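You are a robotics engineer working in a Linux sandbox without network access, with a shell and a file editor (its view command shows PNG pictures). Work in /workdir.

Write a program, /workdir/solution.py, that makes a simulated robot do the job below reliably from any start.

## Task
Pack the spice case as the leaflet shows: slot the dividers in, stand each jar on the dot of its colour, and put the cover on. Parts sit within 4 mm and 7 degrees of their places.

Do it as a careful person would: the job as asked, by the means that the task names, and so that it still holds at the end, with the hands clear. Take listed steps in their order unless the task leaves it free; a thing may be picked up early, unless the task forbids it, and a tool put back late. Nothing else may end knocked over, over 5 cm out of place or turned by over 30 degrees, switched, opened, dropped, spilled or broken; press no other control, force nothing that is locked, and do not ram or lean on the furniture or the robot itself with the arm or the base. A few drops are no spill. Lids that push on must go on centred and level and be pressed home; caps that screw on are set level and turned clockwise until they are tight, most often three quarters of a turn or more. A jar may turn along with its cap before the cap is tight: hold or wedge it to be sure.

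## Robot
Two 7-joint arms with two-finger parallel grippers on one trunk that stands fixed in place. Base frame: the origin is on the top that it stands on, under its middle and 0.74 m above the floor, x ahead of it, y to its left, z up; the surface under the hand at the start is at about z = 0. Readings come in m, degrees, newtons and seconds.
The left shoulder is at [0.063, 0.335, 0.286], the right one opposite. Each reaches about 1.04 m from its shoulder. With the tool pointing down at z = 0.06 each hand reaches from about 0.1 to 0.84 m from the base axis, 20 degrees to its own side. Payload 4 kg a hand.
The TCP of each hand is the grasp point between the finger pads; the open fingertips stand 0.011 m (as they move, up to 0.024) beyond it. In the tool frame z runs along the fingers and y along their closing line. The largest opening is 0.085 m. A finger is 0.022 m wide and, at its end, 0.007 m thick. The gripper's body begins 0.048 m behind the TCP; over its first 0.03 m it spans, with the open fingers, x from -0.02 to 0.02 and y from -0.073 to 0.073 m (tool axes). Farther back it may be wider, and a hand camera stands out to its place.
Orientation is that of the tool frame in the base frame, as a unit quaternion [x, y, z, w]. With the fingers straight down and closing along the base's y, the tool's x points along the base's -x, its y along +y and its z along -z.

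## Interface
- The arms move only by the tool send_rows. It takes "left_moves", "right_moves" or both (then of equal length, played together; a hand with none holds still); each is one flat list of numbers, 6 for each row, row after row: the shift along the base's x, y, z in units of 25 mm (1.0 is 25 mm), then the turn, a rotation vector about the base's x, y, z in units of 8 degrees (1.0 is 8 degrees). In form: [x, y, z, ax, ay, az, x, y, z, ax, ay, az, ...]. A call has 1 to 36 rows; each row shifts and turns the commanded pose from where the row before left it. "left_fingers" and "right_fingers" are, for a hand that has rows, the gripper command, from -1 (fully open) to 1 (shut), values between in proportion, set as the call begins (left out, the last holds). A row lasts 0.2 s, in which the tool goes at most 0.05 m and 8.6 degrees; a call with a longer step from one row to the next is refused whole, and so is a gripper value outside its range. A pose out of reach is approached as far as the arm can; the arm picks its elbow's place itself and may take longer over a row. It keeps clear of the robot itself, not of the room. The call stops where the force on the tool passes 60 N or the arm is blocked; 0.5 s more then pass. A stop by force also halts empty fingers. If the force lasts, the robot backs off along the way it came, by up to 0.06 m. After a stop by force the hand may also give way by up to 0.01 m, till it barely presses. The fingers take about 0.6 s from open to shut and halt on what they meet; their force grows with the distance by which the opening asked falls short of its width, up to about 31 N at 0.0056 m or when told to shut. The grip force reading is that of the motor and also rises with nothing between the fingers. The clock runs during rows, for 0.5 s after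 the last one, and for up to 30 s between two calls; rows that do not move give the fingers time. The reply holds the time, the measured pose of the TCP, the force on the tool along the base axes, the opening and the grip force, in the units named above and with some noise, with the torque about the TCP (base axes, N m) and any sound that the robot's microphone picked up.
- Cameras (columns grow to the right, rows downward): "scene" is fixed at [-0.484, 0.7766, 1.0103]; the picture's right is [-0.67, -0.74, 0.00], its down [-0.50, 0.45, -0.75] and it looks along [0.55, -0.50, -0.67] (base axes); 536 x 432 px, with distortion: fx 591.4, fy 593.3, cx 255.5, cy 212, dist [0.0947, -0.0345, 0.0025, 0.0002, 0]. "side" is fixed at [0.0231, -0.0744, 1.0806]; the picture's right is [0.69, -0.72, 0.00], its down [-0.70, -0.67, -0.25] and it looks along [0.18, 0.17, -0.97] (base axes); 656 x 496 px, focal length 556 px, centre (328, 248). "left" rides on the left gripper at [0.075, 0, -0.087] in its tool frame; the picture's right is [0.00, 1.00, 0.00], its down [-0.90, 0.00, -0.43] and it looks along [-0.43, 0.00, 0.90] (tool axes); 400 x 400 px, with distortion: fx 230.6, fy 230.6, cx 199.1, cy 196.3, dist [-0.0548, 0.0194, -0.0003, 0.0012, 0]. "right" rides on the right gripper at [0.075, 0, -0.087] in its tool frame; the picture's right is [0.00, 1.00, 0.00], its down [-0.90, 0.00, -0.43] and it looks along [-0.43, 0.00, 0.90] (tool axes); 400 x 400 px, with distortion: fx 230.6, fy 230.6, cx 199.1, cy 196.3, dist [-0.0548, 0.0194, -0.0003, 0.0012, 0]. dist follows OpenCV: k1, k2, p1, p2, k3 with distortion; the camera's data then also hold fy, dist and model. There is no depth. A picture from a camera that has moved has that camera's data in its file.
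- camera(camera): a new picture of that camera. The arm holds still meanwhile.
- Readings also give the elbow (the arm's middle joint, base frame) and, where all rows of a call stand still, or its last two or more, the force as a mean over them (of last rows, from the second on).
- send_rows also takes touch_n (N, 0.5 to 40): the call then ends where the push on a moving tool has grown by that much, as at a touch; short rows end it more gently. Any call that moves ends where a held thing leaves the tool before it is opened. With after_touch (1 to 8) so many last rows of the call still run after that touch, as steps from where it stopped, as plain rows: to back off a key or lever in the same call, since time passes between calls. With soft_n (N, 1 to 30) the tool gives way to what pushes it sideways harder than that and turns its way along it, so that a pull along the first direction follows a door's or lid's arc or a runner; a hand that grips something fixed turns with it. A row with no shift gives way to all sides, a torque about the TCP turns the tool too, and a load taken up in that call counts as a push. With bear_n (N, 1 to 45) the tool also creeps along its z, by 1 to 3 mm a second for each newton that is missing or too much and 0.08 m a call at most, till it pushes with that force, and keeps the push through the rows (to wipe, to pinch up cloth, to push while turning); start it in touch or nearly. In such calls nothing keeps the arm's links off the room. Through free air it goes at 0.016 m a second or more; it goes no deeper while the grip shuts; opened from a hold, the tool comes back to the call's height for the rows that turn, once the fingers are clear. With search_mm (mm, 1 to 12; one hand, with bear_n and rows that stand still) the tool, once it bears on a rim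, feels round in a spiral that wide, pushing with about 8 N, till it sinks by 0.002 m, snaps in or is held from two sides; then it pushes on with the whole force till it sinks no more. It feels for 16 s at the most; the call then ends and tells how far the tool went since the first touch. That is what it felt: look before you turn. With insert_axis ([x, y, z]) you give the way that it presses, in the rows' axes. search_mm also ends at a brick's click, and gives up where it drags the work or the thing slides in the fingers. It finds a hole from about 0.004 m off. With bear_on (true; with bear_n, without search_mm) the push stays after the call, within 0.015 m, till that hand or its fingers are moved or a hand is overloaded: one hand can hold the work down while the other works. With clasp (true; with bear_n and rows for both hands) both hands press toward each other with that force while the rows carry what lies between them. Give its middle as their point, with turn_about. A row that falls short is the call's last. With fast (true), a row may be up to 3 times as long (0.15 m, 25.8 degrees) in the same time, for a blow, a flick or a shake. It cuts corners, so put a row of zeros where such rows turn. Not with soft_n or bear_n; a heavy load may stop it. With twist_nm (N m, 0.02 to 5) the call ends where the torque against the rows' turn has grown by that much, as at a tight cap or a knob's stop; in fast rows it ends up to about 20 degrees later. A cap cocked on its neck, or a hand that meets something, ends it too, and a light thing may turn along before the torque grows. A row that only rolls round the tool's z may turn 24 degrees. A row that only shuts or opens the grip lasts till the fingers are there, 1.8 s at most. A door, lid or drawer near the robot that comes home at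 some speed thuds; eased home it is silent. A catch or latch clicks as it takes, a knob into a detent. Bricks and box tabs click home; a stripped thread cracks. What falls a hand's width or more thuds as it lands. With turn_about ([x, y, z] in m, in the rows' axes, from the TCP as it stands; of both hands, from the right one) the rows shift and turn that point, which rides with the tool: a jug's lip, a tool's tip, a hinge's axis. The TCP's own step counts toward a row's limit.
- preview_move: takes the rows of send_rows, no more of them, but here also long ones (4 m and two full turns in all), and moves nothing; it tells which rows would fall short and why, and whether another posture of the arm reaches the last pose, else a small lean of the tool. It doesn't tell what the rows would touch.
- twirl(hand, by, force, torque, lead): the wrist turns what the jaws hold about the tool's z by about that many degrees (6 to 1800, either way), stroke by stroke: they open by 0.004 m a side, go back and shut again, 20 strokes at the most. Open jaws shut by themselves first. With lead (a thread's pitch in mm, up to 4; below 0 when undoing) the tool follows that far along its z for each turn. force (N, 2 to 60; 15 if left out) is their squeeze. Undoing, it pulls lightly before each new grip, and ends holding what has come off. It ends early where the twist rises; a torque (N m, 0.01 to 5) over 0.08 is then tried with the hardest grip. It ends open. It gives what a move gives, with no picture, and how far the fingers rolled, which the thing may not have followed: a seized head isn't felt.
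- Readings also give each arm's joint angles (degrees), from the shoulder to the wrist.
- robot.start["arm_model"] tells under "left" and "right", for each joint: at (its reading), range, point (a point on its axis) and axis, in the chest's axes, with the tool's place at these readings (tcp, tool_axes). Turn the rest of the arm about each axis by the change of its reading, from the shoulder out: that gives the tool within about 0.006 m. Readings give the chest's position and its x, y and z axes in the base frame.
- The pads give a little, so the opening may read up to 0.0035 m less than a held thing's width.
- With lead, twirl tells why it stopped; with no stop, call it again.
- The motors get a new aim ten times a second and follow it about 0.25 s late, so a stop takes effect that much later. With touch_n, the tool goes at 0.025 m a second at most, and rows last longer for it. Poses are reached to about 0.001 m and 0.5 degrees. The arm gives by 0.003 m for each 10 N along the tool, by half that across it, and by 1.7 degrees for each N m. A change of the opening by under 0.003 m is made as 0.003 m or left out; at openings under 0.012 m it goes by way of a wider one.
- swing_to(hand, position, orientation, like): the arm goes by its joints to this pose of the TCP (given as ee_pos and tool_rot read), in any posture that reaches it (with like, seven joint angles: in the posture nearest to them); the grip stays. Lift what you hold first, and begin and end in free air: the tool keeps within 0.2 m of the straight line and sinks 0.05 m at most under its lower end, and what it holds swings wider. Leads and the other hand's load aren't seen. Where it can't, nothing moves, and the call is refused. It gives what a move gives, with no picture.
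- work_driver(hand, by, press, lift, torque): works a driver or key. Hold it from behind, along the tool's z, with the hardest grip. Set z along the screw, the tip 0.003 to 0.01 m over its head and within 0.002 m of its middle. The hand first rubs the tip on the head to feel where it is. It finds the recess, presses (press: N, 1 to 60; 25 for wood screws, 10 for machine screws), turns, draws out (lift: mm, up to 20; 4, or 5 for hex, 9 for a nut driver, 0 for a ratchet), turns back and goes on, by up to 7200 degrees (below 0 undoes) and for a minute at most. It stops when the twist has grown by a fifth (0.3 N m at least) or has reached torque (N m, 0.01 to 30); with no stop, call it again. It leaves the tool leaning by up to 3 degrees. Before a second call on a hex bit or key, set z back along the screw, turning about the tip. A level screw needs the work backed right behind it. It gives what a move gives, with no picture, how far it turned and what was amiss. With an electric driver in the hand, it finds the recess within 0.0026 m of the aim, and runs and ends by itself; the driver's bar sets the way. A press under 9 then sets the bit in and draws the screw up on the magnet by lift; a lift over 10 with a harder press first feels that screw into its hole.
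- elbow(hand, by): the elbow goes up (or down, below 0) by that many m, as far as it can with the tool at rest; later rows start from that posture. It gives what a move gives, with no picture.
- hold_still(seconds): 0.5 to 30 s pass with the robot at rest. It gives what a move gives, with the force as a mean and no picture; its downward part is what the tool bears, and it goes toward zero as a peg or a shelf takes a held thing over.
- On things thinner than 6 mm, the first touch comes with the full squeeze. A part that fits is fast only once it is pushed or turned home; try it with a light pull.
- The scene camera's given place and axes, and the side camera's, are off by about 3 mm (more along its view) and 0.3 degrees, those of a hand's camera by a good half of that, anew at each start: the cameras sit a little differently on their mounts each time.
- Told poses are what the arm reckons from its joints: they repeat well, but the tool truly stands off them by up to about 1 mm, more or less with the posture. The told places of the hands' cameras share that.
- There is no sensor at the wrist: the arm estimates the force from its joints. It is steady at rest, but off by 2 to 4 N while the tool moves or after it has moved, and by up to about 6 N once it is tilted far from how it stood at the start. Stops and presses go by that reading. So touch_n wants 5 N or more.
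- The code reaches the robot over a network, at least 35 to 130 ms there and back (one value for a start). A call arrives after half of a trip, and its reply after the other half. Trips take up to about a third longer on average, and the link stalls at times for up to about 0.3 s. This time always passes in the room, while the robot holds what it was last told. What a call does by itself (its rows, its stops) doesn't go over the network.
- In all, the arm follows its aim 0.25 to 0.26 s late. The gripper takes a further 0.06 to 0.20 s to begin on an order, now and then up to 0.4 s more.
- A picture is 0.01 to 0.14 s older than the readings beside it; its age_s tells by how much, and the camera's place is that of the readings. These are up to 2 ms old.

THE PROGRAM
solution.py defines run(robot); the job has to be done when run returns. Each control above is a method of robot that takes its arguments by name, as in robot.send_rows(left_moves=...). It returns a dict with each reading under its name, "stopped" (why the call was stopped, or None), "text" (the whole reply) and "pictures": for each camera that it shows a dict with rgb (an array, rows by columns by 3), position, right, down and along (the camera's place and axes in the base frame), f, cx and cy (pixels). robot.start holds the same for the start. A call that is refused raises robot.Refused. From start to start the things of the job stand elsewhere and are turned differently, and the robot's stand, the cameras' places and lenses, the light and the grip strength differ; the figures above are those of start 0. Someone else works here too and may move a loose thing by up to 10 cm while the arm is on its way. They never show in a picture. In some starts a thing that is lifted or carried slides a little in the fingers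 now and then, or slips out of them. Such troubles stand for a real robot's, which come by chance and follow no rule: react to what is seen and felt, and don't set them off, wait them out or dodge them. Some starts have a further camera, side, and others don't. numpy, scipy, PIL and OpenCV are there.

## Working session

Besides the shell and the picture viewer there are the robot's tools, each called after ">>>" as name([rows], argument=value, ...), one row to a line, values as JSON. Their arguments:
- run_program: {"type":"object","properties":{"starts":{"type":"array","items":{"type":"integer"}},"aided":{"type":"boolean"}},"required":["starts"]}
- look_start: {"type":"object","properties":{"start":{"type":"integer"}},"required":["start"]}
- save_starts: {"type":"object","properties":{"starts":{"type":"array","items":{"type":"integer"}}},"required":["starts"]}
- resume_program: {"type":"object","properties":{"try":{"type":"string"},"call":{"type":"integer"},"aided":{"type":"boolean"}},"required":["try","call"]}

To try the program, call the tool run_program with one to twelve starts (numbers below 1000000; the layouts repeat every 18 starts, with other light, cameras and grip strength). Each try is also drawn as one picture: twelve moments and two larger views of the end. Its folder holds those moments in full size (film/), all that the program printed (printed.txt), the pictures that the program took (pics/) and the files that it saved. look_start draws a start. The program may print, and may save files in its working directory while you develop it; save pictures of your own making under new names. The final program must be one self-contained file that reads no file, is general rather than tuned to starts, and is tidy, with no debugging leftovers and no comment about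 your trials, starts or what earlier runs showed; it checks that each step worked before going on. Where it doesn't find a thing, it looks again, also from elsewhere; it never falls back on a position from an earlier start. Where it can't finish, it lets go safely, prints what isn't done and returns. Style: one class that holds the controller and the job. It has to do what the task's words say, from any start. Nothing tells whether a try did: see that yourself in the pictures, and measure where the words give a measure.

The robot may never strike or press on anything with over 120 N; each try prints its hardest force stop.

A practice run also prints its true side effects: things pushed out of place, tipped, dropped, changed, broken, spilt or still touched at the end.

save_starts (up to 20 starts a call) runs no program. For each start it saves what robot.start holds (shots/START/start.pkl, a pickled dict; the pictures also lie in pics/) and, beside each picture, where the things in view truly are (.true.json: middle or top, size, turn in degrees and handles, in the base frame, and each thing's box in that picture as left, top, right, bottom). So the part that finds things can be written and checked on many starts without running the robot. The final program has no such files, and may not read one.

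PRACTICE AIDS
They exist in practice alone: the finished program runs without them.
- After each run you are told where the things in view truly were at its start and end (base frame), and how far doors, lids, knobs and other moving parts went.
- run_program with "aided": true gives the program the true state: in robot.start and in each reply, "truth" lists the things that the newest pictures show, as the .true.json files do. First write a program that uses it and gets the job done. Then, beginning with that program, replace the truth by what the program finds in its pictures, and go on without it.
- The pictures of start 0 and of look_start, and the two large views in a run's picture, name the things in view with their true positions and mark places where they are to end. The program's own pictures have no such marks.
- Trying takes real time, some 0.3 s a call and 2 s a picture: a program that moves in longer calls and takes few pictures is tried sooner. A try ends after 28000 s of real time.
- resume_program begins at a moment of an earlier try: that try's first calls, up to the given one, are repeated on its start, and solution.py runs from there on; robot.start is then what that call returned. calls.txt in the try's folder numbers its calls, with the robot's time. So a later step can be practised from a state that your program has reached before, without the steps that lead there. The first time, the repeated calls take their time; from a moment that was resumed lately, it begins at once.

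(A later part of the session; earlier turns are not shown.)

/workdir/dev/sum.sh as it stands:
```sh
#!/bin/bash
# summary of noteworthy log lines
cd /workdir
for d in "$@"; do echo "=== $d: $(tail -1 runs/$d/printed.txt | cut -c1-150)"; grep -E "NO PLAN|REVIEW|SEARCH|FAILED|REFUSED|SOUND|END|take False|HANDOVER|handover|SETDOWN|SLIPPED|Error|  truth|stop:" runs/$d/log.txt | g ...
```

```bash
cd /workdir; cat src/d_move.py
```

```text
    # ------------------------------------------------------------------ the arms

    def note(self, reply):
        """Keeps the readings of a reply; tells whether its call ran through."""
        for hand in HANDS:
            self.tool[hand] = shift(*reply[hand + "_ee_pos"])
            self.tool[hand][:3, :3] = Rotation.from_quat(reply[hand + "_tool_rot"]).as_matrix()
            self.width[hand] = reply[hand + "_grip_width"]
            self.elbow[hand] = np.array(reply[hand + "_elbow"])
            self.joints[hand] = reply[hand + "_joint angles"]
        return not reply.get("stopped")

    def span(self, hand, poses):
        """From the shoulder to the wrist."""
        return poses[..., :3, 3] - WRIST * poses[..., :3, 2] - self.shoulder[hand]

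    def split(self, hand, poses):
        """A tool's orientation as its lean from straight down, the arm's bearing, and the roll against that bearing."""
        axis, x = poses[..., :3, 2], poses[..., :3, 0]
        level = x - (axis - UP) * x[..., 2:] / (axis[..., 2:] - 1)
        bearing = heading(self.span(hand, poses))
        return swing(-UP, axis), bearing, wrap(heading(level) - bearing)

    def roll(self, hand):
        """The tool's present roll, counted on past half a turn."""
        rough = self.roll_sense[hand] * (self.joints[hand][6] + 0.6 * self.joints[hand][4])
        return rough + wrap(self.split(hand, self.tool[hand])[2] - rough)

    def strain(self, hand, poses):
        """A cost that rises toward the limits of the arm and is infinite beyond them."""
        span = self.span(hand, poses)
        length, line = norm(span, axis=-1), unit(span)
        cosine = np.clip((length ** 2 + FOREARM ** 2 - UPPER_ARM ** 2) / (2 * length * FOREARM), -1, 1)[..., None]
        bend = angle(cosine * line - np.sqrt(1 - cosine ** 2) * unit(UP - line * line[..., 2:]), poses[..., :3, 2])
        cost = (excess(0.275 - length, 0.025) + excess(length - 0.66, 0.05) + excess(bend - 95, 15)
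                + excess(np.abs(self.split(hand, poses)[2]) - 130, 35))
        return np.where((length > 0.249) & (length < 0.72) & (bend < 116), cost, np.inf)

    def obstacles(self, *skipped):
        """The solids of the robot's mast and arm bases and of the things on the table."""
        solids = [(shift(z=0.03), (0.052, 0.03)), (shift(-0.03, 0, 0.09), (0.095, 0.028, 0.018)),
                  (shift(-0.014, 0, 0.1) @ turn(y=-12.5) @ shift(z=0.4), (0.025, 0.4))]
        solids += [(shift(*self.shoulder[hand][:2], 0.16), (0.052, 0.17)) for hand in HANDS]
        return solids + self.solids({name: pose for name, pose in self.things.items() if name not in skipped})

    def arm_solids(self, hand):
        """The solids of an arm as it stands, with its load."""
        solids = self.hand_solids(self.tool[hand], self.width[hand])
        for end in (self.shoulder[hand], self.shoulder[hand] + self.span(hand, self.tool[hand])):
            link = end - self.elbow[hand]
            solids.append((shift(*(end - link / 2)) @ turn(*swing(UP, unit(link))), (0.05, norm(link) / 2)))
        if self.holds(hand):
            solids += self.solids({self.load.name: self.tool[hand] @ self.load.grip})
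        return solids

    def load_balls(self, name, grip):
        """Small balls along the edges of a held thing, in the tool frame."""
        edges = self.shapes[name].edges
        points = edges[::5, 0] if name in JARS else np.linspace(edges[:, 0], edges[:, 1], 4, endpoint=False).reshape(-1, 3)
        return np.column_stack([apply(grip, points), np.full(len(points), 0.001)])

    def clearance(self, poses, balls, solids):
        """For each tool pose, the least distance of the balls from the table and the solids."""
        points = apply(np.asarray(poses), balls[:, :3])
        return (np.minimum(points[..., 2], self.gap(points, solids)) - balls[:, 3]).min(-1)

    def sweep(self, hand, start, goal, roll):
        """Poses along a line that bends round the shoulder; the wrist rolls the way that keeps it in its range."""
        (lean_a, bearing_a, roll_a), (lean_b, bearing_b, roll_b) = self.split(hand, start), self.split(hand, goal)
        yaw = bearing_a + roll + wrap(roll_a - roll)
        spin = bearing_b + roll_b - yaw
        if abs(wrap(spin)) < 20:
            spin = wrap(spin)
        line = goal[:3, 3] - start[:3, 3]
        count = int(np.ceil(max(norm(line) / 0.035, np.hypot(spin, norm(lean_b - lean_a)) / 7.5, 1)))
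        poses = []
        for t in np.arange(1, count) / count:
            pose = shift(*(start[:3, 3] + t * line)) @ turn(*(lean_a + t * (lean_b - lean_a))) @ turn(z=yaw + t * spin + 180) @ DOWN
            span = self.span(hand, pose)
            lack = np.sqrt(max(0.255 ** 2 - span[2] ** 2, 0.15 ** 2)) - norm(span[:2])
            poses.append(shift(*(max(lack, 0) * unit(span[:2]))) @ pose)
        return poses + [goal], yaw + spin - bearing_b

    def route(self, hand, start, goal, roll, balls, solids):
        """Poses that lead up, across and down, as low as keeps the balls clear; None if there is no room."""
        ends = np.array([start, goal])
        lowest = (apply(ends, balls[:, :3])[..., 2] - balls[:, 3]).min(1)
        level = (ends[:, 2, 3] + np.maximum(CRUISE - lowest, 0)).max()
        best = (0.008, None)
        for rise, lead in itertools.product((0, 0.05, 0.1, 0.16), (None, 0, 1)):
            stops = [shift(z=level + rise - pose[2, 3]) @ pose for pose in ends]
            if lead is not None:
                stops.insert(1, shift(*(stops[1 - lead] - stops[lead])[:3, 3] / 2) @ stops[lead])
            stops = [start, *stops, goal]
            path, allowance, rolled = [], [], roll
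            for i, (a, b) in enumerate(zip(stops, stops[1:])):
                if not near(a, b, 1e-4, 0.01):
                    leg, rolled = self.sweep(hand, a, b, rolled)
                    path += leg
                    allowance += [0.01 if i in (0, len(stops) - 2) else 0] * len(leg)
            if norm(self.span(hand, np.array(path)), axis=-1).max() < 0.725:
                room = (self.clearance(path, balls, solids) + allowance).min()
                if room > best[0] + 0.002:
                    best = (room, path)
            if best[0] > 0.025:
                break
        return best[1]

    def way(self, hand, goal):
        """A route for the hand from where it is, or None."""
        if near(self.tool[hand], goal, 0.02, 10):
            return [goal]
        balls = self.hand_balls(self.width[hand])
        if self.holds(hand):
            balls = np.vstack([balls, self.load_balls(self.load.name, self.load.grip)])
        return self.route(hand, self.tool[hand], goal, self.roll(hand), balls, self.obstacles() + self.arm_solids(OTHER[hand]))

    def rows(self, hand, poses):
        chain = np.array([self.tool[hand], *poses])
        return np.hstack([np.diff(chain[:, :3, 3], axis=0) / 0.025, rotvec(chain[1:] @ inv(chain[:-1])) / 8])

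    def in_reach(self, hand, poses):
        kept = np.unique(np.linspace(len(poses) - 1, 0, 36).round().astype(int))
        try:
            reply = self.robot.preview_move(**{hand + "_moves": self.rows(hand, [poses[i] for i in kept]).ravel().tolist()})
        except self.robot.Refused:
            return False
        return "fall short" not in reply["text"]

    def follow(self, hand, poses, step=0.04, **options):
        """Moves through the poses in rows of at most one step; tells whether nothing stopped the hand."""
        rows = []
        for row in self.rows(hand, poses):
            count = int(np.ceil(max(norm(row[:3]) * 0.025 / step, norm(row[3:]) * 8 / 8.4, 1e-6)))
            rows += [row / count] * count
        rows.append(np.zeros(6))
        return all(self.note(self.robot.send_rows(**{hand + "_moves": np.ravel(rows[i:i + 36]).tolist()}, **options))
                   for i in range(0, len(rows), 36))

    def settle(self, hand, goal, touch=10):
        """Feels its way straight to a pose close by and corrects what is left over."""
        for _ in range(3):
            if near(self.tool[hand], goal, 0.0004, 0.3) or not self.follow(hand, [goal], step=0.005, touch_n=touch):
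                break
        return near(self.tool[hand], goal, 0.004, 3)

    def travel(self, hand, goal):
        path = self.way(hand, goal)
        return bool(path) and self.follow(hand, path) and near(self.tool[hand], goal, 0.015, 6)

    def fingers(self, hand, opening):
        self.note(self.robot.send_rows(**{hand + "_moves": [0.0] * 6, hand + "_fingers": 1 - 2 * opening / OPEN}))

    def park(self, hand):
        """Takes the hand to its own side and brings its elbow back up."""
        home = HOME[hand]
        if not self.holds(hand):
            self.watched = None
        if not near(self.tool[hand], home, 0.02, 8) and not self.travel(hand, home):
            self.follow(hand, [shift(z=max(0.3 - self.tool[hand][2, 3], 0)) @ self.tool[hand]], touch_n=20)
            self.travel(hand, home)
        askew = max(abs(self.joints[hand][2]), abs(self.joints[hand][4])) > 30
        if (askew or not near(self.tool[hand], home, 0.02, 8)) and self.tool[hand][2, 3] > 0.25:
            self.swing_to(hand, home)

    def swing_to(self, hand, pose):
        try:
            self.note(self.robot.swing_to(hand=hand, position=pose[:3, 3].tolist(), like=POSTURE,
                                          orientation=Rotation.from_matrix(pose[:3, :3]).as_quat().tolist()))
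        except self.robot.Refused:
            self.note(self.robot.elbow(hand=hand, by=0.2))

    def holds(self, hand):
        return self.load is not None and self.load.hand == hand

    # ------------------------------------------------------------------ looking

    def look(self, hand):
        return self.develop(hand, self.robot.camera(camera=hand)["pictures"][hand])

    @staticmethod
    def view_pose(target, distance, bearing, slope):
        """The tool pose whose camera sees a target from a distance, along a bearing and at a slope from the vertical."""
        eye = shift(*target) @ turn(z=bearing) @ turn(y=-slope) @ shift(z=distance)
        return eye @ turn(y=12) @ DOWN @ shift(*-CAMERA_MOUNT[:3, 3])

    def go_to_view(self, hand, points, distances, slopes, bearing_cost, keep_off=()):
        """Takes the hand to the handiest pose over the table from which its camera sees most of the points."""
        options = list(itertools.product(distances, range(0, 360, 15), slopes))
        poses = np.array([self.view_pose(points.mean(0), *option) for option in options])
        arms = self.arm_solids(OTHER[hand])
        room = self.clearance(poses, self.hand_balls(OPEN), self.obstacles() + arms + list(keep_off))
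        wrists = poses[:, :3, 3] - 0.15 * poses[:, :3, 2]
        beyond = np.abs(wrists[:, :2] - (0.33, 0)) - np.maximum(np.abs(points.mean(0)[:2] - (0.33, 0)), (0.3, 0.5))
        costs = self.strain(hand, poses) + excess(beyond, 0.03).sum(1) + np.where(room > 0.03, excess(0.05 - room, 0.02), np.inf)
        for i in np.flatnonzero(np.isfinite(costs)):
            distance, bearing, slope = options[i]
            eye = (poses[i] @ CAMERA_MOUNT)[:3, 3]
            costs[i] += (3 * self.hidden(eye, points, self.obstacles() + arms, -0.003).mean() + bearing_cost(bearing)
                         + 10 * distance + abs(slope - slopes[0]) / 30 + abs(wrap(bearing + SIDE[hand] * 90)) / 180)
        for i in np.argsort(costs)[:min(6, np.isfinite(costs).sum())]:
            path = self.way(hand, poses[i])
            if path and self.in_reach(hand, path):
                return self.follow(hand, path)
        return False

    def look_round(self, target, distance, count):
        """Pictures of a point from different sides, taken by a free hand."""
        hand = OTHER[self.load.hand] if self.load else min(HANDS, key=lambda h: norm(self.shoulder[h] - target))
        self.park(OTHER[hand])
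        pictures = []

        def sameness(bearing):
            return sum(excess(80 - abs(wrap(bearing - heading(self.eye(p)[:3, 2]))), 40) for p in pictures)

        for _ in range(count):
            if self.go_to_view(hand, np.array(circle(0.02, 0.045, *target[:2], 6)), [distance], (30, 15, 45), sameness):
                pictures.append(self.look(hand))
        return pictures

    def look_over_table(self):
        """Pictures of the whole table, taken by the free hands."""
        self.overview = []
        for hand in HANDS:
            self.park(hand)
        for hand in HANDS:
            if not self.holds(hand):
                self.overview += [self.look(hand) for view in SURVEY[hand] if self.travel(hand, self.view_pose(*view))]
                self.park(hand)

    def review(self, place, lost=None):
        """Looks over the table and closely at a place; finds a lost thing anew, and whatever else is not where it was."""
        self.things.pop(lost, None)
        self.look_over_table()
        pictures = self.look_round(place, 0.32, 3) + self.overview
        for name in sorted(THINGS, key=lambda name: name == lost != "case"):
            if name in self.packed or self.load and name == self.load.name:
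                continue
            guess = self.refine(name, self.things[name], pictures) if name in self.things else None
            if guess and guess.quality > 0.56 and guess.likely:
                self.things[name], self.sources[name] = guess.pose, pictures
            elif name == lost:
                self.find(name, pictures, np.repeat(place[:2], 2) + (-0.2, 0.2, -0.2, 0.2)) or self.find(name, pictures)
            elif not guess or guess.seen > 40:
                self.find(name, pictures)

    def search(self, name):
        """Looks for a thing closely, all over the table, if it is missing."""
        for x, y in itertools.product((0.18, 0.5), (-0.45, -0.15, 0.15, 0.45)):
            if name not in self.things:
                self.find(name, self.look_round(np.array([x, y, 0]), 0.34, 2), (x - 0.25, x + 0.25, y - 0.25, y + 0.25))
        if name not in self.things:
            raise RuntimeError(f"the {name} is nowhere to be seen")

    def survey(self):
        """Calibrates the hand cameras, finds the things and reads the colours of the case's dots."""
        for hand in HANDS:
            x, y, z = self.tool[hand][:3, 3]
            self.fingers(hand, OPEN)
            self.follow(hand, [shift(0.36 - x, SIDE[hand] * np.clip(SIDE[hand] * y, 0.25, 0.5) - y, 0.33 - z) @ self.tool[hand]])
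        for hand in HANDS:
            self.swing_to(hand, HOME[hand])
        self.look_over_table()
        self.first_overview = self.overview
        for hand in HANDS:
            self.calibrate(hand, [picture for picture in self.overview if picture.hand == hand])
        for name in THINGS:
            self.find(name, self.overview)
        self.search("leaflet")
        self.search("case")
        if not self.read_dots(self.sources["case"]) and not self.read_dots(self.look_round(middle(self.things["case"]), 0.3, 3)):
            raise RuntimeError("the colours of the dots cannot be read")

    def read_dots(self, pictures):
        """Gives each jar the cell whose dot has its colour; tells whether the colours were plain to see."""
        case, walls = self.things["case"], self.solids({"case": self.things["case"]})
        scores = np.zeros((len(JARS), len(CELLS)))
        for j, cell in enumerate(CELLS):
            points = apply(case, circle(0.009, FLOOR, *cell, 6))
            views = [p for p in pictures if not self.hidden(self.eye(p)[:3, 3], points, walls, -0.001).any()]
            if views:
                scores[:, j] = [self.evidence(views, jar, points[None]).mean() for jar in JARS]
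        jars, cells = linear_sum_assignment(-scores)
        self.cells = {JARS[i]: CELLS[j] for i, j in zip(jars, cells)}
        self.shapes["case"] = self.case_shape()
        return np.sort(scores[jars, cells])[1] > 0.3
```

```bash
cd /workdir; cat src/e_job.py
```

```text
    # ------------------------------------------------------------------ planning

    def grips(self, name, pose):
        """The kinds of grip on a thing: it is packed with the first; the others serve to pass it to the other hand.

        Each has tool poses in the thing's frame, the width that the fingers close on and the opening to come in with.
        """
        def grip(width, opening, aims):
            grasps = [aim @ DOWN @ shift(z=-fingertip(width)) for aim in aims]
            return SimpleNamespace(grasps=np.array(grasps), width=width, opening=opening)

        def aim(point, spin, lean, depth=0.0):
            """Fingertips that come from a side and stand a depth past a point."""
            return shift(*point) @ turn(z=spin) @ turn(y=lean) @ shift(z=-depth)

        def corner(lean):
            """How far the corner of a leaning finger lies below the middle of its tip."""
            return 0.011 * abs(np.sin(np.radians(lean)))

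        if name == "cover":
            return [grip(0.006, 0.03, [aim((0, 0, 0.052 + corner(lean)), spin, lean) for spin in (0, 180) for lean in (0, -10, 10, -20, 20)])]
        if name in JARS:
            cap = [aim((0, 0, 0.0625), spin, lean, (0.01 - corner(lean)) / np.cos(np.radians(lean)))
                   for spin in range(0, 360, 15) for lean in (0, -12, 12, -20, 20, -28, 28, -36, 36)]
            body = [aim((0, 0, 0.02), spin, lean, 0.008 if abs(lean) < 140 else -0.002)
                    for spin in range(0, 360, 10) for lean in range(-180, 180, 15) if abs(lean) > 70]
            return [grip(0.036, 0.056, cap), grip(0.05, 0.07, body)]
        half = HALF_LENGTH[name]
        top = [aim((x, 0, 0.022 + corner(lean)), spin, lean) for x in ((0,) if name == LONG else (-0.022, 0.022))
               for spin in (0, 180) for lean in range(-36, 37, 6)]
        faces = [turn(z=end) @ aim((half - 0.016, 0, 0.022), 0, lean) @ turn(z=spin)
                 for end in (0, 180) for spin in (0, 180) for lean in range(-15, 200, 15)]
        roll = np.radians(np.degrees(np.arctan2(pose[2, 2], pose[2, 1])))
        sink = 0.022 * abs(np.sin(roll)) + 0.003
        edges = [shift(s * (half - inset), 0, 0.022) @ turn(x=np.degrees(roll) - 90) @ aim((0, 0, 0), spin, 0, sink)
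                 for s in (-1, 1) for inset in (0.012, 0.022, 0.034) for spin in (0, 180)]
        across = 0.044 * abs(np.cos(roll)) + 0.003 * abs(np.sin(roll))
        return [grip(0.003, 0.024, top), grip(0.003, 0.02, faces)] + [grip(across, across + 0.013, edges)] * bool(across > 0.033)

    def places(self, name):
        """The poses at which a thing sits in the case."""
        if name in JARS:
            place, turns = shift(*self.cells[name], FLOOR), range(0, 360, 15)
        elif name in CROSS:
            place, turns = shift((CROSS.index(name) - 0.5) * CELL, 0, FLOOR), (90, -90)
        else:
            place, turns = shift(z=FLOOR if name == LONG else COVER_SEAT), (0, 180)
        return np.array([self.things["case"] @ place @ turn(z=z) for z in turns])

    def free_places(self, name, blocked):
        """Poses on bare table or board to which a jar or the cover can be moved, well away from some points."""
        pose = self.things[name]
        if pose[2, 2] > 0.7:
            stance = turn(z=heading(pose[:3, 0]))
        else:
            stance = shift(z=0.025) @ turn(*swing(pose[:3, 2], unit(pose[:3, 2] * (1, 1, 0)))) @ shift(*-middle(pose)) @ pose
        spots = np.array(list(itertools.product(np.arange(0.14, 0.5, 0.015), np.arange(-0.5, 0.5, 0.015), [0])))
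        outlines = spots[:, None] + apply(stance, self.load_balls(name, np.eye(4))[::3, :3]) * (1.1, 1.1, 0)
        bare = np.max([np.max([self.evidence([p], look, outlines) for p in self.overview + self.first_overview], 0).mean(1)
                       for look in ("table", "grey")], 0)
        room = self.gap(outlines + 0.02 * UP, self.obstacles(name)).min(1)
        away = norm(outlines[:, :, None, :2] - blocked[:, :2], axis=-1).min((1, 2))
        reach = np.min([norm(spots[:, :2] - self.shoulder[hand][:2], axis=1) for hand in HANDS], 0)
        costs = (excess(0.9 - bare, 0.15) + excess(0.05 - room, 0.025) + excess(0.07 - away, 0.025) + excess(np.abs(reach - 0.38) - 0.08, 0.07)
                 + 5 * norm(spots - pose[:3, 3], axis=1) + 3 * norm(spots - self.things["case"][:3, 3], axis=1))
        chosen = []
        for i in np.argsort(costs):
            if len(chosen) < 4 and room[i] > 0.02 and bare[i] > 0.5 and all(norm(spots[i] - spot) > 0.05 for spot in chosen):
                chosen.append(spots[i])
        return [shift(*spot) @ turn(z=z) @ stance for spot in chosen for z in range(0, 360 if name in JARS else 1, 20)]

    def crowding(self, name, poses, stations, margin):
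        """A cost for a hand that comes close to other things at its stations (distance back, opening)."""
        solids = self.obstacles(name)
        room = np.min([self.clearance(poses @ shift(z=-back), self.hand_balls(opening), solids) for back, opening in stations], 0)
        rear = np.array([ball for ball in self.hand_balls(OPEN) if ball[2] < -0.09])
        return np.where(room > 0.001, 3 * excess(margin - room, margin), np.inf) + excess(CRUISE - self.clearance(poses, rear, []), 0.03)

    def put_costs(self, hand, name, starts, grasps, goals, width):
        """The cost of carrying a thing from tool poses with their grasps (rows) to each of the goals (columns)."""
        puts = goals[None] @ grasps[:, None]
        costs = np.maximum(self.strain(hand, puts), self.strain(hand, shift(z=0.09) @ puts))
        costs += np.abs(self.split(hand, puts)[2] - self.split(hand, starts)[2][:, None]) / 300 + 0.3 * puts[..., 0, 1] ** 2
        usable = np.isfinite(costs)
        if usable.any():
            costs[usable] += self.crowding(name, puts[usable], ((0, width + 0.009), (0.05, width + 0.009), (0.09, OPEN)), 0.008)
        return costs

    def options(self, name, goals=None):
        """The ways of taking a thing to one of the goals or, with none, up for the other hand; best first."""
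        pose, options = self.things[name], []
        grips = self.grips(name, pose)
        for grip in grips if goals is None else grips[:1] if pose[2, 2] > 0.7 else grips[1:] if goals[0][2, 2] < 0.7 else ():
            grasps = grip.grasps[(pose @ grip.grasps)[:, 2, 2] < -0.6]
            if not len(grasps):
                continue
            picks = pose @ grasps
            low = 0.0045 * (name in DIVIDERS and grip.width > 0.01)
            common = self.crowding(name, picks, ((low, grip.width), (low, grip.opening), (0.035, OPEN), (0.09, OPEN)), 0.015)
            common += (angle(picks[:, :3, 2], -UP) / 25) ** 2 + [sum(near(pick, miss, 0.008, 10) for miss in self.missed) for pick in picks]
            for hand in HANDS:
                costs = (common + np.maximum(self.strain(hand, picks), self.strain(hand, picks @ shift(z=-0.09)))
                         + 2 * norm(picks[:, :2, 3] - self.shoulder[hand][:2], axis=1)
                         + np.abs(self.split(hand, picks)[2] - self.roll(hand)) / 720)
                usable = np.flatnonzero(np.isfinite(costs))
                if goals is None:
                    rest = [[self.handing_costs(name, inv(grasp), grip.width).min()] for grasp in grasps[usable]]
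                else:
                    rest = self.put_costs(hand, name, picks[usable], grasps[usable], np.array(goals), grip.width) if len(usable) else []
                options += [SimpleNamespace(name=name, hand=hand, grasp=grasps[i], width=grip.width, opening=grip.opening,
                                            goal=None if goals is None else goals[np.argmin(row)], cost=costs[i] + min(row))
                            for i, row in zip(usable, rest) if np.isfinite(min(row))]
        return sorted(options, key=lambda option: option.cost)

    def handing_costs(self, name, held, width):
        """For each packing grasp, a cost for coming close to the hand that holds the thing at a pose in its tool frame."""
        grip, holder = self.grips(name, np.eye(4))[0], self.hand_solids(np.eye(4), width + 0.012)
        room = np.inf
        for back, opening in ((0, grip.opening), (0.035, OPEN)):
            balls = self.hand_balls(opening)
            room = np.minimum(room, (self.gap(apply(held @ grip.grasps @ shift(z=-back), balls[:, :3]), holder) - balls[:, 3]).min(1))
        between = angle((held @ grip.grasps)[:, :3, 2], UP)
        return np.where(room > 0.006, excess(0.025 - room, 0.015) + excess(between - 100, 50), np.inf)

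    def meetings(self, hand, name, held, width):
        """Tool poses at which a hand can offer a thing, each with a plan for the other hand to take it; best first."""
        def awkwardness(hand, poses):
            lean = angle(poses[..., :3, 2], -UP)
            return self.strain(hand, poses) + excess(lean - 45, 20) + excess(0.4 + SIDE[hand] * poses[..., 1, 2], 0.4)

        taker, grip, places = OTHER[hand], self.grips(name, np.eye(4))[0], self.places(name)
        costs = self.handing_costs(name, held, width) + (angle(grip.grasps[:, :3, 2], -UP) / 25) ** 2
        costs += self.put_costs(taker, name, places[0] @ grip.grasps, grip.grasps, places, grip.width).min(1)
        chosen = np.argsort(costs)[:min(30, np.isfinite(costs).sum())]
        offers = np.array([shift(x, y, 0.2) @ turn(z=SIDE[hand] * 90 + z) @ turn(y=lean) @ turn(z=spin) @ DOWN
                           for x in (0.3, 0.4) for y in (-0.1, 0, 0.1) for z in range(-60, 61, 20)
                           for lean in (20, 35, 50, 65, 80) for spin in range(0, 360, 20)])
        takes = (offers @ held)[:, None] @ grip.grasps[chosen]
        costs = (costs[chosen] + awkwardness(hand, offers)[:, None]
                 + np.maximum(awkwardness(taker, takes), awkwardness(taker, takes @ shift(z=-0.09))))
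        found = []
        for i, j in zip(*np.unravel_index(np.argsort(costs, axis=None)[:min(300, np.isfinite(costs).sum())], costs.shape)):
            if len(found) < 6 and not any(near(offers[i], offer, 0.05, 25) for offer, _ in found) \
                    and self.clearance([offers[i], takes[i, j]], self.hand_balls(OPEN), self.obstacles(name)).min() > 0.03:
                found.append((offers[i], SimpleNamespace(name=name, hand=taker, grasp=grip.grasps[chosen[j]],
                                                         width=grip.width, opening=grip.opening)))
        return found

    def lift(self, name, pick, balls):
        """The pose to which a thing is raised; it steps aside from what overhangs it."""
        steps = [shift(z=0.05)] + [shift(*point) for point in circle(0.025, 0.05, count=8)]
        room = [self.clearance([shift(z=z) @ step @ pick for z in (-0.015, 0, 0.03, 0.06)], balls, self.obstacles(name)).min() for step in steps]
        return steps[np.argmax(room) if room[0] < 0.006 else 0]

    def plan(self, name, goals=None):
        """The best option for which there is a route that the arm can follow."""
        failed = []
        for plan in self.options(name, goals):
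            hand, pick = plan.hand, self.things[name] @ plan.grasp
            if len(failed) == 12 or any(h == hand and near(pick, pose, 0.03, 16) for h, pose in failed):
                continue
            failed.append((hand, pick))
            self.park(OTHER[hand])
            loaded = np.vstack([self.hand_balls(plan.width), self.load_balls(name, inv(plan.grasp))])
            plan.lift = self.lift(name, pick, loaded)
            there = self.way(hand, pick @ shift(z=-0.09))
            if goals is None:
                if there and self.meetings(hand, name, inv(plan.grasp), plan.width) and self.in_reach(hand, [*there, pick, plan.lift @ pick]):
                    return plan
                continue
            put = plan.goal @ plan.grasp
            across = self.route(hand, plan.lift @ pick, shift(z=0.08) @ put, self.split(hand, pick)[2], loaded,
                                self.obstacles(name) + self.arm_solids(OTHER[hand]))
            if there and across and self.in_reach(hand, [*there, pick, *across, put]):
                return plan
        return None

    def clearing(self, name):
        """A plan that moves the nearest jar or the cover away from a thing or from its place in the case."""
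        outline = self.load_balls(name, np.eye(4))[::3, :3]
        points = np.vstack([apply(self.things[name], outline), apply(self.places(name)[0], outline)])
        gaps = {other: self.gap(points, self.solids({other: pose})).min()
                for other, pose in self.things.items() if other in (*JARS, "cover") and other != name}
        for other in sorted(gaps, key=gaps.get):
            goals = self.free_places(other, points) if gaps[other] < 0.07 else []
            plan = goals and self.plan(other, goals)
            if plan:
                return plan
        return None

    # ------------------------------------------------------------------ handling

    def back_off(self, hand, distance=0.09):
        self.follow(hand, [self.tool[hand] @ shift(z=-distance)], step=0.02)
        self.fingers(hand, OPEN)

    def take(self, plan):
        """Closes a hand on a thing, looking at it twice on the way in; tells whether it has it."""
        hand, name = plan.hand, plan.name
        for back in (0.09, 0.035):
            before = self.things[name]
            station = before @ plan.grasp @ shift(z=-back)
            if not (self.travel(hand, station) if back == 0.09 else self.follow(hand, [station], step=0.015)):
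                return False
            picture = self.look(hand)
            alone = self.refine(name, before, [picture])
            if alone.quality < 0.5 or name in JARS and alone.colour < 0.3 or not self.alike(name, before, alone.pose, 0.012, 15):
                self.back_off(hand, 0.09 - back)
                return False
            self.sources[name] = [picture, *self.sources[name]]
            pose = self.refine(name, before, self.sources[name]).pose
            self.things[name] = pose if self.alike(name, before, pose, 0.012, 15) else alone.pose
        pick = self.things[name] @ plan.grasp
        self.fingers(hand, plan.opening)
        if self.settle(hand, pick @ shift(z=-0.028)) and self.settle(hand, pick):
            self.fingers(hand, 0)
            if abs(self.width[hand] - plan.width) < 0.0012 + 0.06 * plan.width:
                self.load = SimpleNamespace(hand=hand, name=name, width=plan.width, grip=inv(plan.grasp), origin=self.things.pop(name))
                return True
            self.fingers(hand, plan.opening)
        self.missed.append(pick)
        self.back_off(hand)
        return False

    def pick(self, plan):
        """Takes a thing and lifts it; tells whether it is held."""
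        if not self.take(plan):
            self.review(middle(self.things[plan.name]), lost=plan.name)
            return False
        self.follow(plan.hand, [shift(z=0.02) @ self.tool[plan.hand], plan.lift @ self.tool[plan.hand]], step=0.01)
        return self.gripping()

    def gripping(self):
        """Whether the load is still between the fingers; if it has slipped out, it is looked for."""
        if self.load and self.width[self.load.hand] < 0.5 * self.load.width:
            load, self.load = self.load, None
            place = middle(self.tool[load.hand] @ load.grip)
            self.robot.hold_still(seconds=3)
            self.follow(load.hand, [shift(z=0.04) @ self.tool[load.hand]])
            self.fingers(load.hand, OPEN)
            self.review(place, lost=load.name)
        return self.load is not None

    def release(self):
        load, self.load = self.load, None
        self.things[load.name], self.sources[load.name] = self.tool[load.hand] @ load.grip, []
        self.fingers(load.hand, load.width + 0.009)
        self.back_off(load.hand)

    def hand_over(self):
        """Passes the load to the other hand, which takes it the way it is packed; tells whether that hand has it."""
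        load = self.load
        hand, name = load.hand, load.name
        for offer, plan in self.meetings(hand, name, load.grip, load.width):
            self.park(plan.hand)
            path = self.way(hand, offer)
            arrived = path and self.in_reach(hand, path) and self.follow(hand, path)
            if not self.gripping():
                return False
            if not arrived or not self.sight(with_case=False)[0]:
                continue
            self.load, self.things[name], self.sources[name] = None, self.tool[hand] @ load.grip, [self.look(hand)]
            pick = self.things[name] @ plan.grasp
            path = self.way(plan.hand, pick @ shift(z=-0.09))
            if path and self.in_reach(plan.hand, [*path, pick]) and self.take(plan):
                self.load.origin = None
                self.fingers(hand, load.width + 0.016)
                self.back_off(hand)
                self.park(hand)
                return self.gripping()
            self.load = load
            del self.things[name]
        self.park(OTHER[hand])
        self.set_down(load.origin)
        return False

    def pictures(self, hand):
        """What a hand's camera shows, and the other's if it is watching."""
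        return [self.look(hand)] + ([self.look(OTHER[hand])] if self.watched is not None else [])

    def sight(self, with_case=True):
        """Measures the load in the fingers and the case together; tells for each whether it was seen."""
        load, pictures = self.load, self.pictures(self.load.hand)
        tool, best = pictures[0].tool, None
        for scale in (1, 3):
            rocking = 0.4 if load.width < 0.01 else 1.5 if load.name in JARS else 5
            spread = (0.003 * scale, 0.0003, 0.003 * scale, rocking, 3.5 * scale, 0.3)
            guesses = [self.guess(load.name, tool @ load.grip, spread, tool @ shift(z=0.015))]
            guesses += [self.loose_guess("case", self.things["case"], 0.7)] * with_case
            self.fit(guesses, pictures, self.others(*(guess.name for guess in guesses)))
            if not best or guesses[0].quality > best[0].quality:
                best = guesses
            if best[0].quality > 0.62:
                break
        seen = [guess.quality > 0.45 for guess in best]
        if seen[0]:
            load.grip = inv(tool) @ best[0].pose
        if with_case and seen[1]:
            self.things["case"] = best[1].pose
        return seen

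    def best_place(self):
        """The load's place in the case that suits the hand best, or None if it can reach none."""
        load, places = self.load, self.places(self.load.name)
        costs = self.put_costs(load.hand, load.name, self.tool[load.hand][None], inv(load.grip)[None], places, load.width)[0]
        costs -= 2 * np.array([near(self.tool[load.hand], place @ inv(load.grip), 0.2, 8) for place in places])
        return places[costs.argmin()] if np.isfinite(costs.min()) else None

    def hover(self, goal):
        """The tool's pose when the load is just above all that is in the case."""
        top = CAPS if set(JARS) & set(self.packed) else RIM
        return shift(z=top + 0.008 - goal[2, 3]) @ goal @ inv(self.load.grip)

    def watch(self, goal):
        """Has the free hand look at the load and the case from the side, clear of the other hand's way down and up."""
        load = self.load
        if self.watched is None:
            put = goal @ inv(load.grip)
            points = np.vstack([apply(self.tool[load.hand], self.load_balls(load.name, load.grip)[::4, :3]),
                                apply(self.things["case"], rectangle(0.0875, 0.059, RIM) + rectangle(0.0875, 0.059, 0))])
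            across = heading(put[:3, 1])
            if self.go_to_view(OTHER[load.hand], points, (0.28, 0.32), (55, 45, 35),
                               lambda bearing: 2 * np.sin(np.radians(bearing - across)) ** 2,
                               self.hand_solids(put, load.width) + self.hand_solids(put @ shift(z=-0.09), OPEN)):
                self.watched = self.tool[load.hand]

    def aim(self):
        """Brings the load over its place until the pictures show it there; returns that place, or None."""
        hand = self.load.hand
        for _ in range(6):
            goal = self.best_place()
            if goal is None:
                break
            if self.watched is not None and not near(self.watched, self.hover(goal), 0.02, 12):
                self.park(OTHER[hand])
            arrived = self.travel(hand, self.hover(goal))
            if arrived and self.gripping():
                self.watch(goal)
                load_seen, case_seen = self.sight()
            if not self.gripping():
                break
            if not arrived or not load_seen:
                self.park(OTHER[hand])
                if not arrived:
                    self.park(hand)
            elif not case_seen:
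                self.review(middle(self.things["case"]), lost="case")
                self.search("case")
            elif self.best_place() is not None and near(self.tool[hand], self.hover(self.best_place()), 0.005, 3):
                return self.best_place()
        return None

    def misfit(self, name, pose):
        """How a pose differs from the thing's place in the case: sideways, in height and in angle."""
        places = self.places(name)
        error = inv(places[np.argmax(places[:, :3, 0] @ pose[:3, 0])]) @ pose
        return norm(middle(error)[:2]), error[2, 3], angle(error[:3, 2], UP) if name in JARS else norm(rotvec(error))

    def lower(self, goal, offset, touch):
        """Lowers the load from above its place, first just past the rim and then home; tells whether it got there."""
        load = self.load
        aside = shift(*offset * unit(np.cross(self.tool[load.hand][:3, 1], UP)))
        if not self.settle(load.hand, aside @ shift(z=RIM + 0.004 - goal[2, 3]) @ goal @ inv(load.grip)):
            return False
        for height in (0,) if load.name in JARS else (RIM - 0.01 - goal[2, 3], 0):
            self.follow(load.hand, [aside @ shift(z=height - 0.001) @ goal @ inv(load.grip)], step=0.003, touch_n=touch)
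            if self.width[load.hand] < 0.5 * load.width or not all(self.sight()):
                return False
            sideways, high, turned = self.misfit(load.name, self.tool[load.hand] @ load.grip)
            if sideways > 0.0035 or high > height + 0.0025 or turned > 3:
                return False
            places = self.places(load.name)
            goal, aside = places[np.argmax(places[:, :3, 0] @ goal[:3, 0])], np.eye(4)
        return True

    def insert(self):
        """Puts the load in its place; where it catches, it is lifted and tried again a little to one side."""
        hand, name = self.load.hand, self.load.name
        for offset, touch in ((0, 7), (0, 9), (0.0012, 9), (-0.0012, 9), (0.0024, 12), (-0.0024, 12)):
            goal = self.aim()
            if goal is None:
                break
            above = self.hover(goal)[2, 3]
            if self.lower(goal, offset, touch):
                self.release()
                self.inspect(name, self.pictures(hand))
                break
            self.follow(hand, [shift(z=max(above - self.tool[hand][2, 3], 0)) @ self.tool[hand]], step=0.01)
            if not self.gripping():
                break
        if self.watched is not None:
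            self.park(OTHER[hand])
        if self.load:
            self.set_down(self.load.origin)

    def inspect(self, name, pictures):
        """Measures a thing that has been let go together with the case, from elsewhere too if need be."""
        place = middle(self.things[name])
        for _ in range(2):
            guesses = [self.loose_guess(each, self.things[each], 0.6) for each in (name, "case")]
            if pictures and min(guess.quality for guess in self.fit(guesses, pictures, self.others(name, "case"))) > 0.45:
                self.things.update({guess.name: guess.pose for guess in guesses})
                self.sources[name] = pictures
                return
            pictures = self.look_round(place, 0.3, 2)
        self.review(place, lost=name)

    def set_down(self, goal):
        """Sets the load down at a pose or, with none, upright on a free spot, and looks where it has come to rest."""
        load = self.load
        if goal is None:
            self.things[load.name] = self.places(load.name)[0]
            goals = np.array(self.free_places(load.name, self.things["case"][None, :3, 3]) or [self.things[load.name]])
            del self.things[load.name]
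            goal = goals[self.put_costs(load.hand, load.name, self.tool[load.hand][None], inv(load.grip)[None], goals, load.width).argmin()]
        self.travel(load.hand, shift(z=0.04) @ goal @ inv(load.grip))
        if self.gripping():
            self.sight(with_case=False)
            self.settle(load.hand, shift(z=0.02) @ goal @ inv(load.grip))
            self.follow(load.hand, [shift(z=-0.002) @ goal @ inv(load.grip)], step=0.003, touch_n=7)
            self.release()
            self.review(middle(goal))

    # ------------------------------------------------------------------ the job

    def in_place(self, name):
        """Whether a thing is packed; one that has been seen in its place counts as a part of the case from then on."""
        if name in self.things:
            sideways, high, turned = self.misfit(name, self.things[name])
            if sideways < 0.0035 and abs(high) < 0.003 and turned < 5:
                del self.things[name]
                self.packed[name] = inv(self.things["case"]) @ self.places(name)[0]
                self.shapes["case"] = self.case_shape()
        return name in self.packed

    def effort(self, name):
        """Which thing comes first: one that lies on the case, then the one that is easiest to pack."""
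        if name not in self.things:
            return np.inf
        if (np.abs(middle(inv(self.things["case"]) @ self.things[name])[:2]) < (0.11, 0.08)).all():
            return -1
        options = self.options(name, self.places(name))
        return options[0].cost if options else 1000

    def advance(self, names):
        """Packs one of the things, directly or by way of the other hand, or else clears the way to one."""
        names = sorted(names, key=self.effort)
        self.search("case")
        self.search(names[0])
        names = [name for name in names if name in self.things]
        for name in names:
            plan = self.plan(name, self.places(name))
            if plan or name != "cover" and self.things[name][2, 2] < 0.9 and (plan := self.plan(name)):
                if self.pick(plan) and (plan.goal is not None or self.hand_over()):
                    self.insert()
                return
        for name in names:
            plan = self.clearing(name) or name != "cover" and self.plan(name)
            if plan:
                if self.pick(plan):
                    self.set_down(plan.goal) if plan.goal is not None else self.hand_over() and self.insert()
                return
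        raise RuntimeError(f"no hand can take the {names[0]}")

    def run(self):
        try:
            self.survey()
            for step in STEPS:
                for _ in range(8 + 2 * len(step)):
                    left = [name for name in step if not self.in_place(name)]
                    if not left:
                        break
                    self.advance(left)
                else:
                    raise RuntimeError(f"the {left[0]} does not go into its place")
            print("The case is packed.")
        except (RuntimeError, self.robot.Refused) as reason:
            print(f"Stopped: {reason}. Not packed: {', '.join(name for step in STEPS for name in step if name not in self.packed)}.")
            if self.load:
                self.set_down(self.load.origin)
        for hand in HANDS:
            self.park(hand)


def run(robot):
    Packer(robot).run()
```

```bash
cd /workdir; N=40 dev/sum.sh 011_start57; N=25 dev/sum.sh 011_start60; N=14 dev/sum.sh 011_start52 011_start63
```

```text
=== 011_start57: Stopped: the turmeric does not go into its place. Not packed: turmeric, sumac, pepper, salt, cover.
182  306 NO PLAN turmeric 24
196  333 HANDOVER turmeric
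205  347   take False width 0.0851 [-19.1, 33.2, -23.2, 121.3, -69.1, 59.2, 142.0]
215  362   take False width 0.0851 [-31.7, 33.3, -18.8, 119.1, -56.5, 69.5, 141.8]
225  378   take False width 0.0851 [-42.4, 37.4, -16.8, 110.2, -44.8, 80.0, 140.8]
235  393   take False width 0.0851 [-42.9, 30.1, -4.7, 125.7, -42.0, 82.1, 155.5]
245  410   take False width 0.0851 [-39.6, 46.9, -27.5, 92.6, -34.5, 85.6, 135.5]
255  426   take False width 0.0851 [-40.3, 29.4, -0.5, 128.6, -55.1, 78.3, 150.2]
256  432 SETDOWN turmeric
263  445 REVIEW None [ 0.29 -0.53  0.02]
292  497   handover False
292  497 NO PLAN turmeric 24
306  536 HANDOVER turmeric
315  552   take False width 0.0851 [-40.3, 53.7, -6.5, 111.4, -51.4, 87.3, 164.4]
325  569   take False width 0.0851 [-29.2, 59.4, -29.2, 125.3, -75.5, 59.2, 175.0]
335  586   take False width 0.0851 [-43.2, 59.7, -27.6, 120.3, -57.3, 65.4, 165.1]
345  601   take False width 0.0851 [-44.7, 55.4, 1.3, 125.7, -44.9, 85.1, 1.7]
355  614   take False width 0.0851 [-29.4, 47.0, -8.0, 93.6, -44.0, 93.3, -28.5]
365  628   take False width 0.0851 [-49.3, 34.5, -6.5, 133.6, -56.6, 74.0, 162.1]
366  633 SETDOWN turmeric
375  649 REVIEW None [ 0.29 -0.53  0.02]
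403  699   handover False
403  699 NO PLAN turmeric 24
417  735 HANDOVER turmeric
426  751   take False width 0.0851 [-43.7, 51.4, -12.6, 111.9, -49.4, 83.1, 160.3]
436  767   take False width 0.0851 [-31.8, 49.9, -12.9, 121.4, -62.7, 75.5, 167.1]
446  783   take False width 0.0851 [-17.4, 49.1, -14.8, 125.7, -79.3, 69.8, 172.3]
456  798   take False width 0.0851 [-34.8, 48.6, 13.9, 127.2, -46.3, 91.0, 3.4]
466  810   take False width 0.0851 [-20.4, 43.5, 6.2, 95.8, -49.0, 97.6, -23.5]
476  823   take False width 0.0851 [-35.4, 28.9, 7.8, 131.9, -57.5, 80.1, 159.5]
477  828 SETDOWN turmeric
486  844 REVIEW None [ 0.29 -0.53  0.02]
514  892   handover False
514  892 NO PLAN turmeric 24
528  928 HANDOVER turmeric
537  942   take False width 0.0851 [-10.2, 49.6, -4.3, 125.3, -80.6, 78.6, 174.5]
547  959   take False width 0.0851 [-36.6, 50.6, -1.7, 113.0, -53.1, 89.2, 166.2]
557  976   take False width 0.0851 [-23.0, 48.9, -1.0, 121.2, -65.8, 83.7, 170.4]
567  990   take False width 0.0851 [-27.0, 50.7, 24.3, 127.6, -47.4, 97.1, 10.1]
577 1002   take False width 0.0851 [-14.7, 42.8, 14.1, 95.5, -50.8, 101.1, -21.5]
=== 011_start60: Stopped: no hand can take the long divider. Not packed: long divider, first cross divider, second cross divider, mint, paprika, turmeric, sumac, peppe
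 38   94   stop: stopped in row 11 (left hand): the held thing left the tool; the commanded pose is now the measured one touch Non
 38   94   TRAVEL FAILED left [0.38 0.05 0.1 ] [0.38 0.06 0.15] [18.9, 29.2, -36.5, 106.4, 28.9, 52.8, -100.0]
 38   94 SLIPPED long divider [0.38 0.06 0.15]
 41  100 REVIEW long divider [0.38 0.06 0.14]
 69  146   truth long divider [0.35, 0.131, 0.007] 95 -153.0
 69  146 NO PLAN long divider 2
 85  188 SETDOWN mint
 94  200 REVIEW None [0.14 0.03 0.03]
123  255 NO PLAN long divider 2
123  255 NO PLAN long divider False
124  268 END [] real 298 pics 35
=== 011_start52: The case is packed.
192  331 NO PLAN mint 24
206  352 HANDOVER mint
206  352 SETDOWN mint
215  365 REVIEW None [ 0.15 -0.4   0.03]
215  365   TRAVEL FAILED left [0.36 0.45 0.3 ] [ 0.19 -0.38  0.12] [62.8, 68.1, -41.9, 35.8, 23.3, 75.6, -80.6]
216  372   TRAVEL FAILED left [0.36 0.45 0.3 ] [ 0.19 -0.38  0.26] [72.7, 68.5, -38.9, 1.1, 21.7, 104.1, -76.0]
244  416   handover False
244  416 NO PLAN mint 24
258  471   stop: stopped in row 6 (right hand): the held thing left the tool; the commanded pose is now the measured one touch Non
258  471 SLIPPED mint [ 0.17 -0.4   0.09]
261  477 REVIEW mint [ 0.15 -0.4   0.07]
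289  522   truth mint jar [0.16, -0.397, 0.025] 90 87.0
289  522 NO PLAN mint 24
301  554 HANDOVER mint
=== 011_start63: The case is packed.
128  208   TRAVEL FAILED right [ 0.36 -0.45  0.3 ] [ 0.18 -0.1   0.23] [63.5, 13.0, -55.5, 133.8, 48.9, 74.2, 30.1]
129  212   TRAVEL FAILED right [ 0.36 -0.45  0.3 ] [ 0.18 -0.1   0.3 ] [55.1, -1.3, -54.6, 125.6, 40.3, 76.3, 53.0]
131  228   TRAVEL FAILED left [0.36 0.45 0.3 ] [ 0.34 -0.15  0.3 ] [59.3, 53.5, -4.2, 26.6, 3.8, 117.4, 1.8]
241  405   stop: stopped in row 4 (right hand): the held thing left the tool; the commanded pose is now the measured one touch Non
241  405   TRAVEL FAILED right [ 0.29 -0.14  0.16] [ 0.47 -0.5   0.18] [-18.9, 25.9, 9.3, 97.2, -8.5, 58.7, -52.8]
241  405 SLIPPED salt [ 0.47 -0.5   0.18]
244  411 REVIEW salt [ 0.47 -0.49  0.14]
272  455   truth salt jar [0.448, -0.599, 0.025] 90 -34.0
302  517 NO PLAN sumac 24
317  546 HANDOVER sumac
339  587   handover True
356  610 NO PLAN salt 24
372  643 HANDOVER salt
394  680   handover True
```

```bash
cd /workdir; awk '$1>=180 && $1<=216' runs/011_start57/log.txt | cut -c1-220; echo; awk '$1>=190 && $1<=262' runs/011_start52/log.txt | grep -v "refine" | cut -c1-200
```

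```text
181  302     fit mint [52, 53] q 0.68 n 173 d [-0.1 -0.4 -0.6 -0.4 -0.5  0. ] (0.275 -0.099 0.039 t0 y121) err [ 0.5  0.2 -0.2] tilt 0 yaw +0.0
181  302     fit case [52, 53] q 0.64 n 1036 d [ 0.3  0.3  0.1 -0.   0.  -0.4] (0.336 -0.084 0.025 t0 y166) err [ 0.5 -0.5  0.1] tilt 0 yaw +0.4
182  306   misfit mint side 0.1 high -0.2 turn 0.5
182  306 NO PLAN turmeric 24
183  306 PLAN turmeric right cost 0.96 lean 3/3 roll -29/-29 w 0.050 goal False 16.3s
185  318     refine turmeric [54] q 0.94 c 0.82 n 70 (0.290 -0.529 0.018 t168 y99) err [ -0.7   4.1 -21.8] tilt 15 yaw +0.0
185  318     refine turmeric [54, 0, 1] q 0.76 c 0.85 n 194 (0.290 -0.527 0.017 t166 y99) err [ -0.9   5.9 -22.7] tilt 15 yaw +0.0
187  320     refine turmeric [55] q 0.70 c 0.74 n 118 (0.291 -0.527 0.018 t165 y94) err [ -0.4   6.1 -22.1] tilt 15 yaw +0.0
187  320     refine turmeric [55, 54, 0] q 0.74 c 0.84 n 312 (0.290 -0.527 0.018 t165 y95) err [ -0.6   6.1 -22.3] tilt 15 yaw +0.0
195  331   take True width 0.0488 [-39.7, 27.0, 7.0, 134.0, -20.9, 18.6, -4.8]
196  333 HANDOVER turmeric
199  339     fit turmeric [56] q 0.65 n 145 d [ 0.3  0.  -0.7  0.9  0.8  0. ] (0.400 -0.064 0.198 t86 y89) err [ 1.2 21.2  1.6] tilt 95 yaw +0.0
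203  345     refine turmeric [58] q 0.47 c 0.64 n 150 (0.400 -0.061 0.204 t64 y86) err [ 0.6 24.4  8.7] tilt 95 yaw +0.0
205  347   take False width 0.0851 [-19.1, 33.2, -23.2, 121.3, -69.1, 59.2, 142.0]
209  354     fit turmeric [59] q 0.63 n 144 d [-0.1  0.   0.3 -0.  -0.   0. ] (0.399 0.037 0.197 t86 y89) err [ 0.4 22.   1.5] tilt 95 yaw +0.0
213  360     refine turmeric [61] q 0.37 c 0.64 n 148 (0.399 0.036 0.201 t67 y86) err [ 0.4 21.2  5.1] tilt 95 yaw +0.0
215  362   take False width 0.0851 [-31.7, 33.3, -18.8, 119.1, -56.5, 69.5, 141.8]

191  328     fit paprika [52, 53] q 0.66 n 193 d [-0.3 -0.  -0.7  0.8 -0.1  0. ] (0.369 -0.083 0.039 t1 y-57) err [-0.1  0.6 -0.5] tilt 0 yaw +0.0
191  328     fit case [52, 53] q 0.63 n 999 d [ 0.3 -0.5 -0.7 -0.   0.   0. ] (0.341 -0.085 0.024 t0 y94) err [-0.1  0.  -0.7] tilt 0 yaw -0.1
192  331   misfit paprika side 0.6 high 0.2 turn 0.9
192  331 NO PLAN mint 24
193  331 PLAN mint left cost 3.63 lean 18/18 roll 73/73 w 0.050 goal False 4.5s
205  350   take True width 0.0501 [65.4, 75.2, -40.8, 35.6, 24.7, 69.0, -81.2]
206  352 HANDOVER mint
206  352 SETDOWN mint
208  355     fit mint [56] q 0.59 n 149 d [-1.1  0.   1.5  0.8 -0.4  0.1] (0.144 -0.396 0.065 t91 y178) err [ 0.6  0.4 -0.1] tilt 90 yaw +0.0
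208  355     fit mint [56] q 0.58 n 149 d [-1.2  0.   1.5  0.7 -0.4  0.1] (0.144 -0.396 0.065 t91 y178) err [ 0.6  0.4 -0.1] tilt 90 yaw +0.0
215  365 REVIEW None [ 0.15 -0.4   0.03]
215  365   TRAVEL FAILED left [0.36 0.45 0.3 ] [ 0.19 -0.38  0.12] [62.8, 68.1, -41.9, 35.8, 23.3, 75.6, -80.6]
216  372   TRAVEL FAILED left [0.36 0.45 0.3 ] [ 0.19 -0.38  0.26] [72.7, 68.5, -38.9, 1.1, 21.7, 104.1, -76.0]
217  377   swing left [72.7, 68.5, -38.9, 1.1, 21.7, 104.1, -76.0] [-19.1, 3.1, 3.3, 104.7, -0.3, 72.1, -37.8]
244  416   find rack False
244  416   find sumac (0.016 -0.095 0.033 t2 y149) err [ 1.2  0.1 -1.5] tilt 0 yaw +0.0
244  416   handover False
244  416 NO PLAN mint 24
246  450 PLAN mint right cost 4.39 lean 30/30 roll -167/-167 w 0.050 goal False 32.1s
257  470   take True width 0.0487 [-2.0, 38.7, 18.2, 140.6, -5.1, 30.9, -156.8]
258  471   stop: stopped in row 6 (right hand): the held thing left the tool; the commanded pose is now the measured one touch None
258  471 SLIPPED mint [ 0.17 -0.4   0.09]
261  477 REVIEW mint [ 0.15 -0.4   0.07]
```

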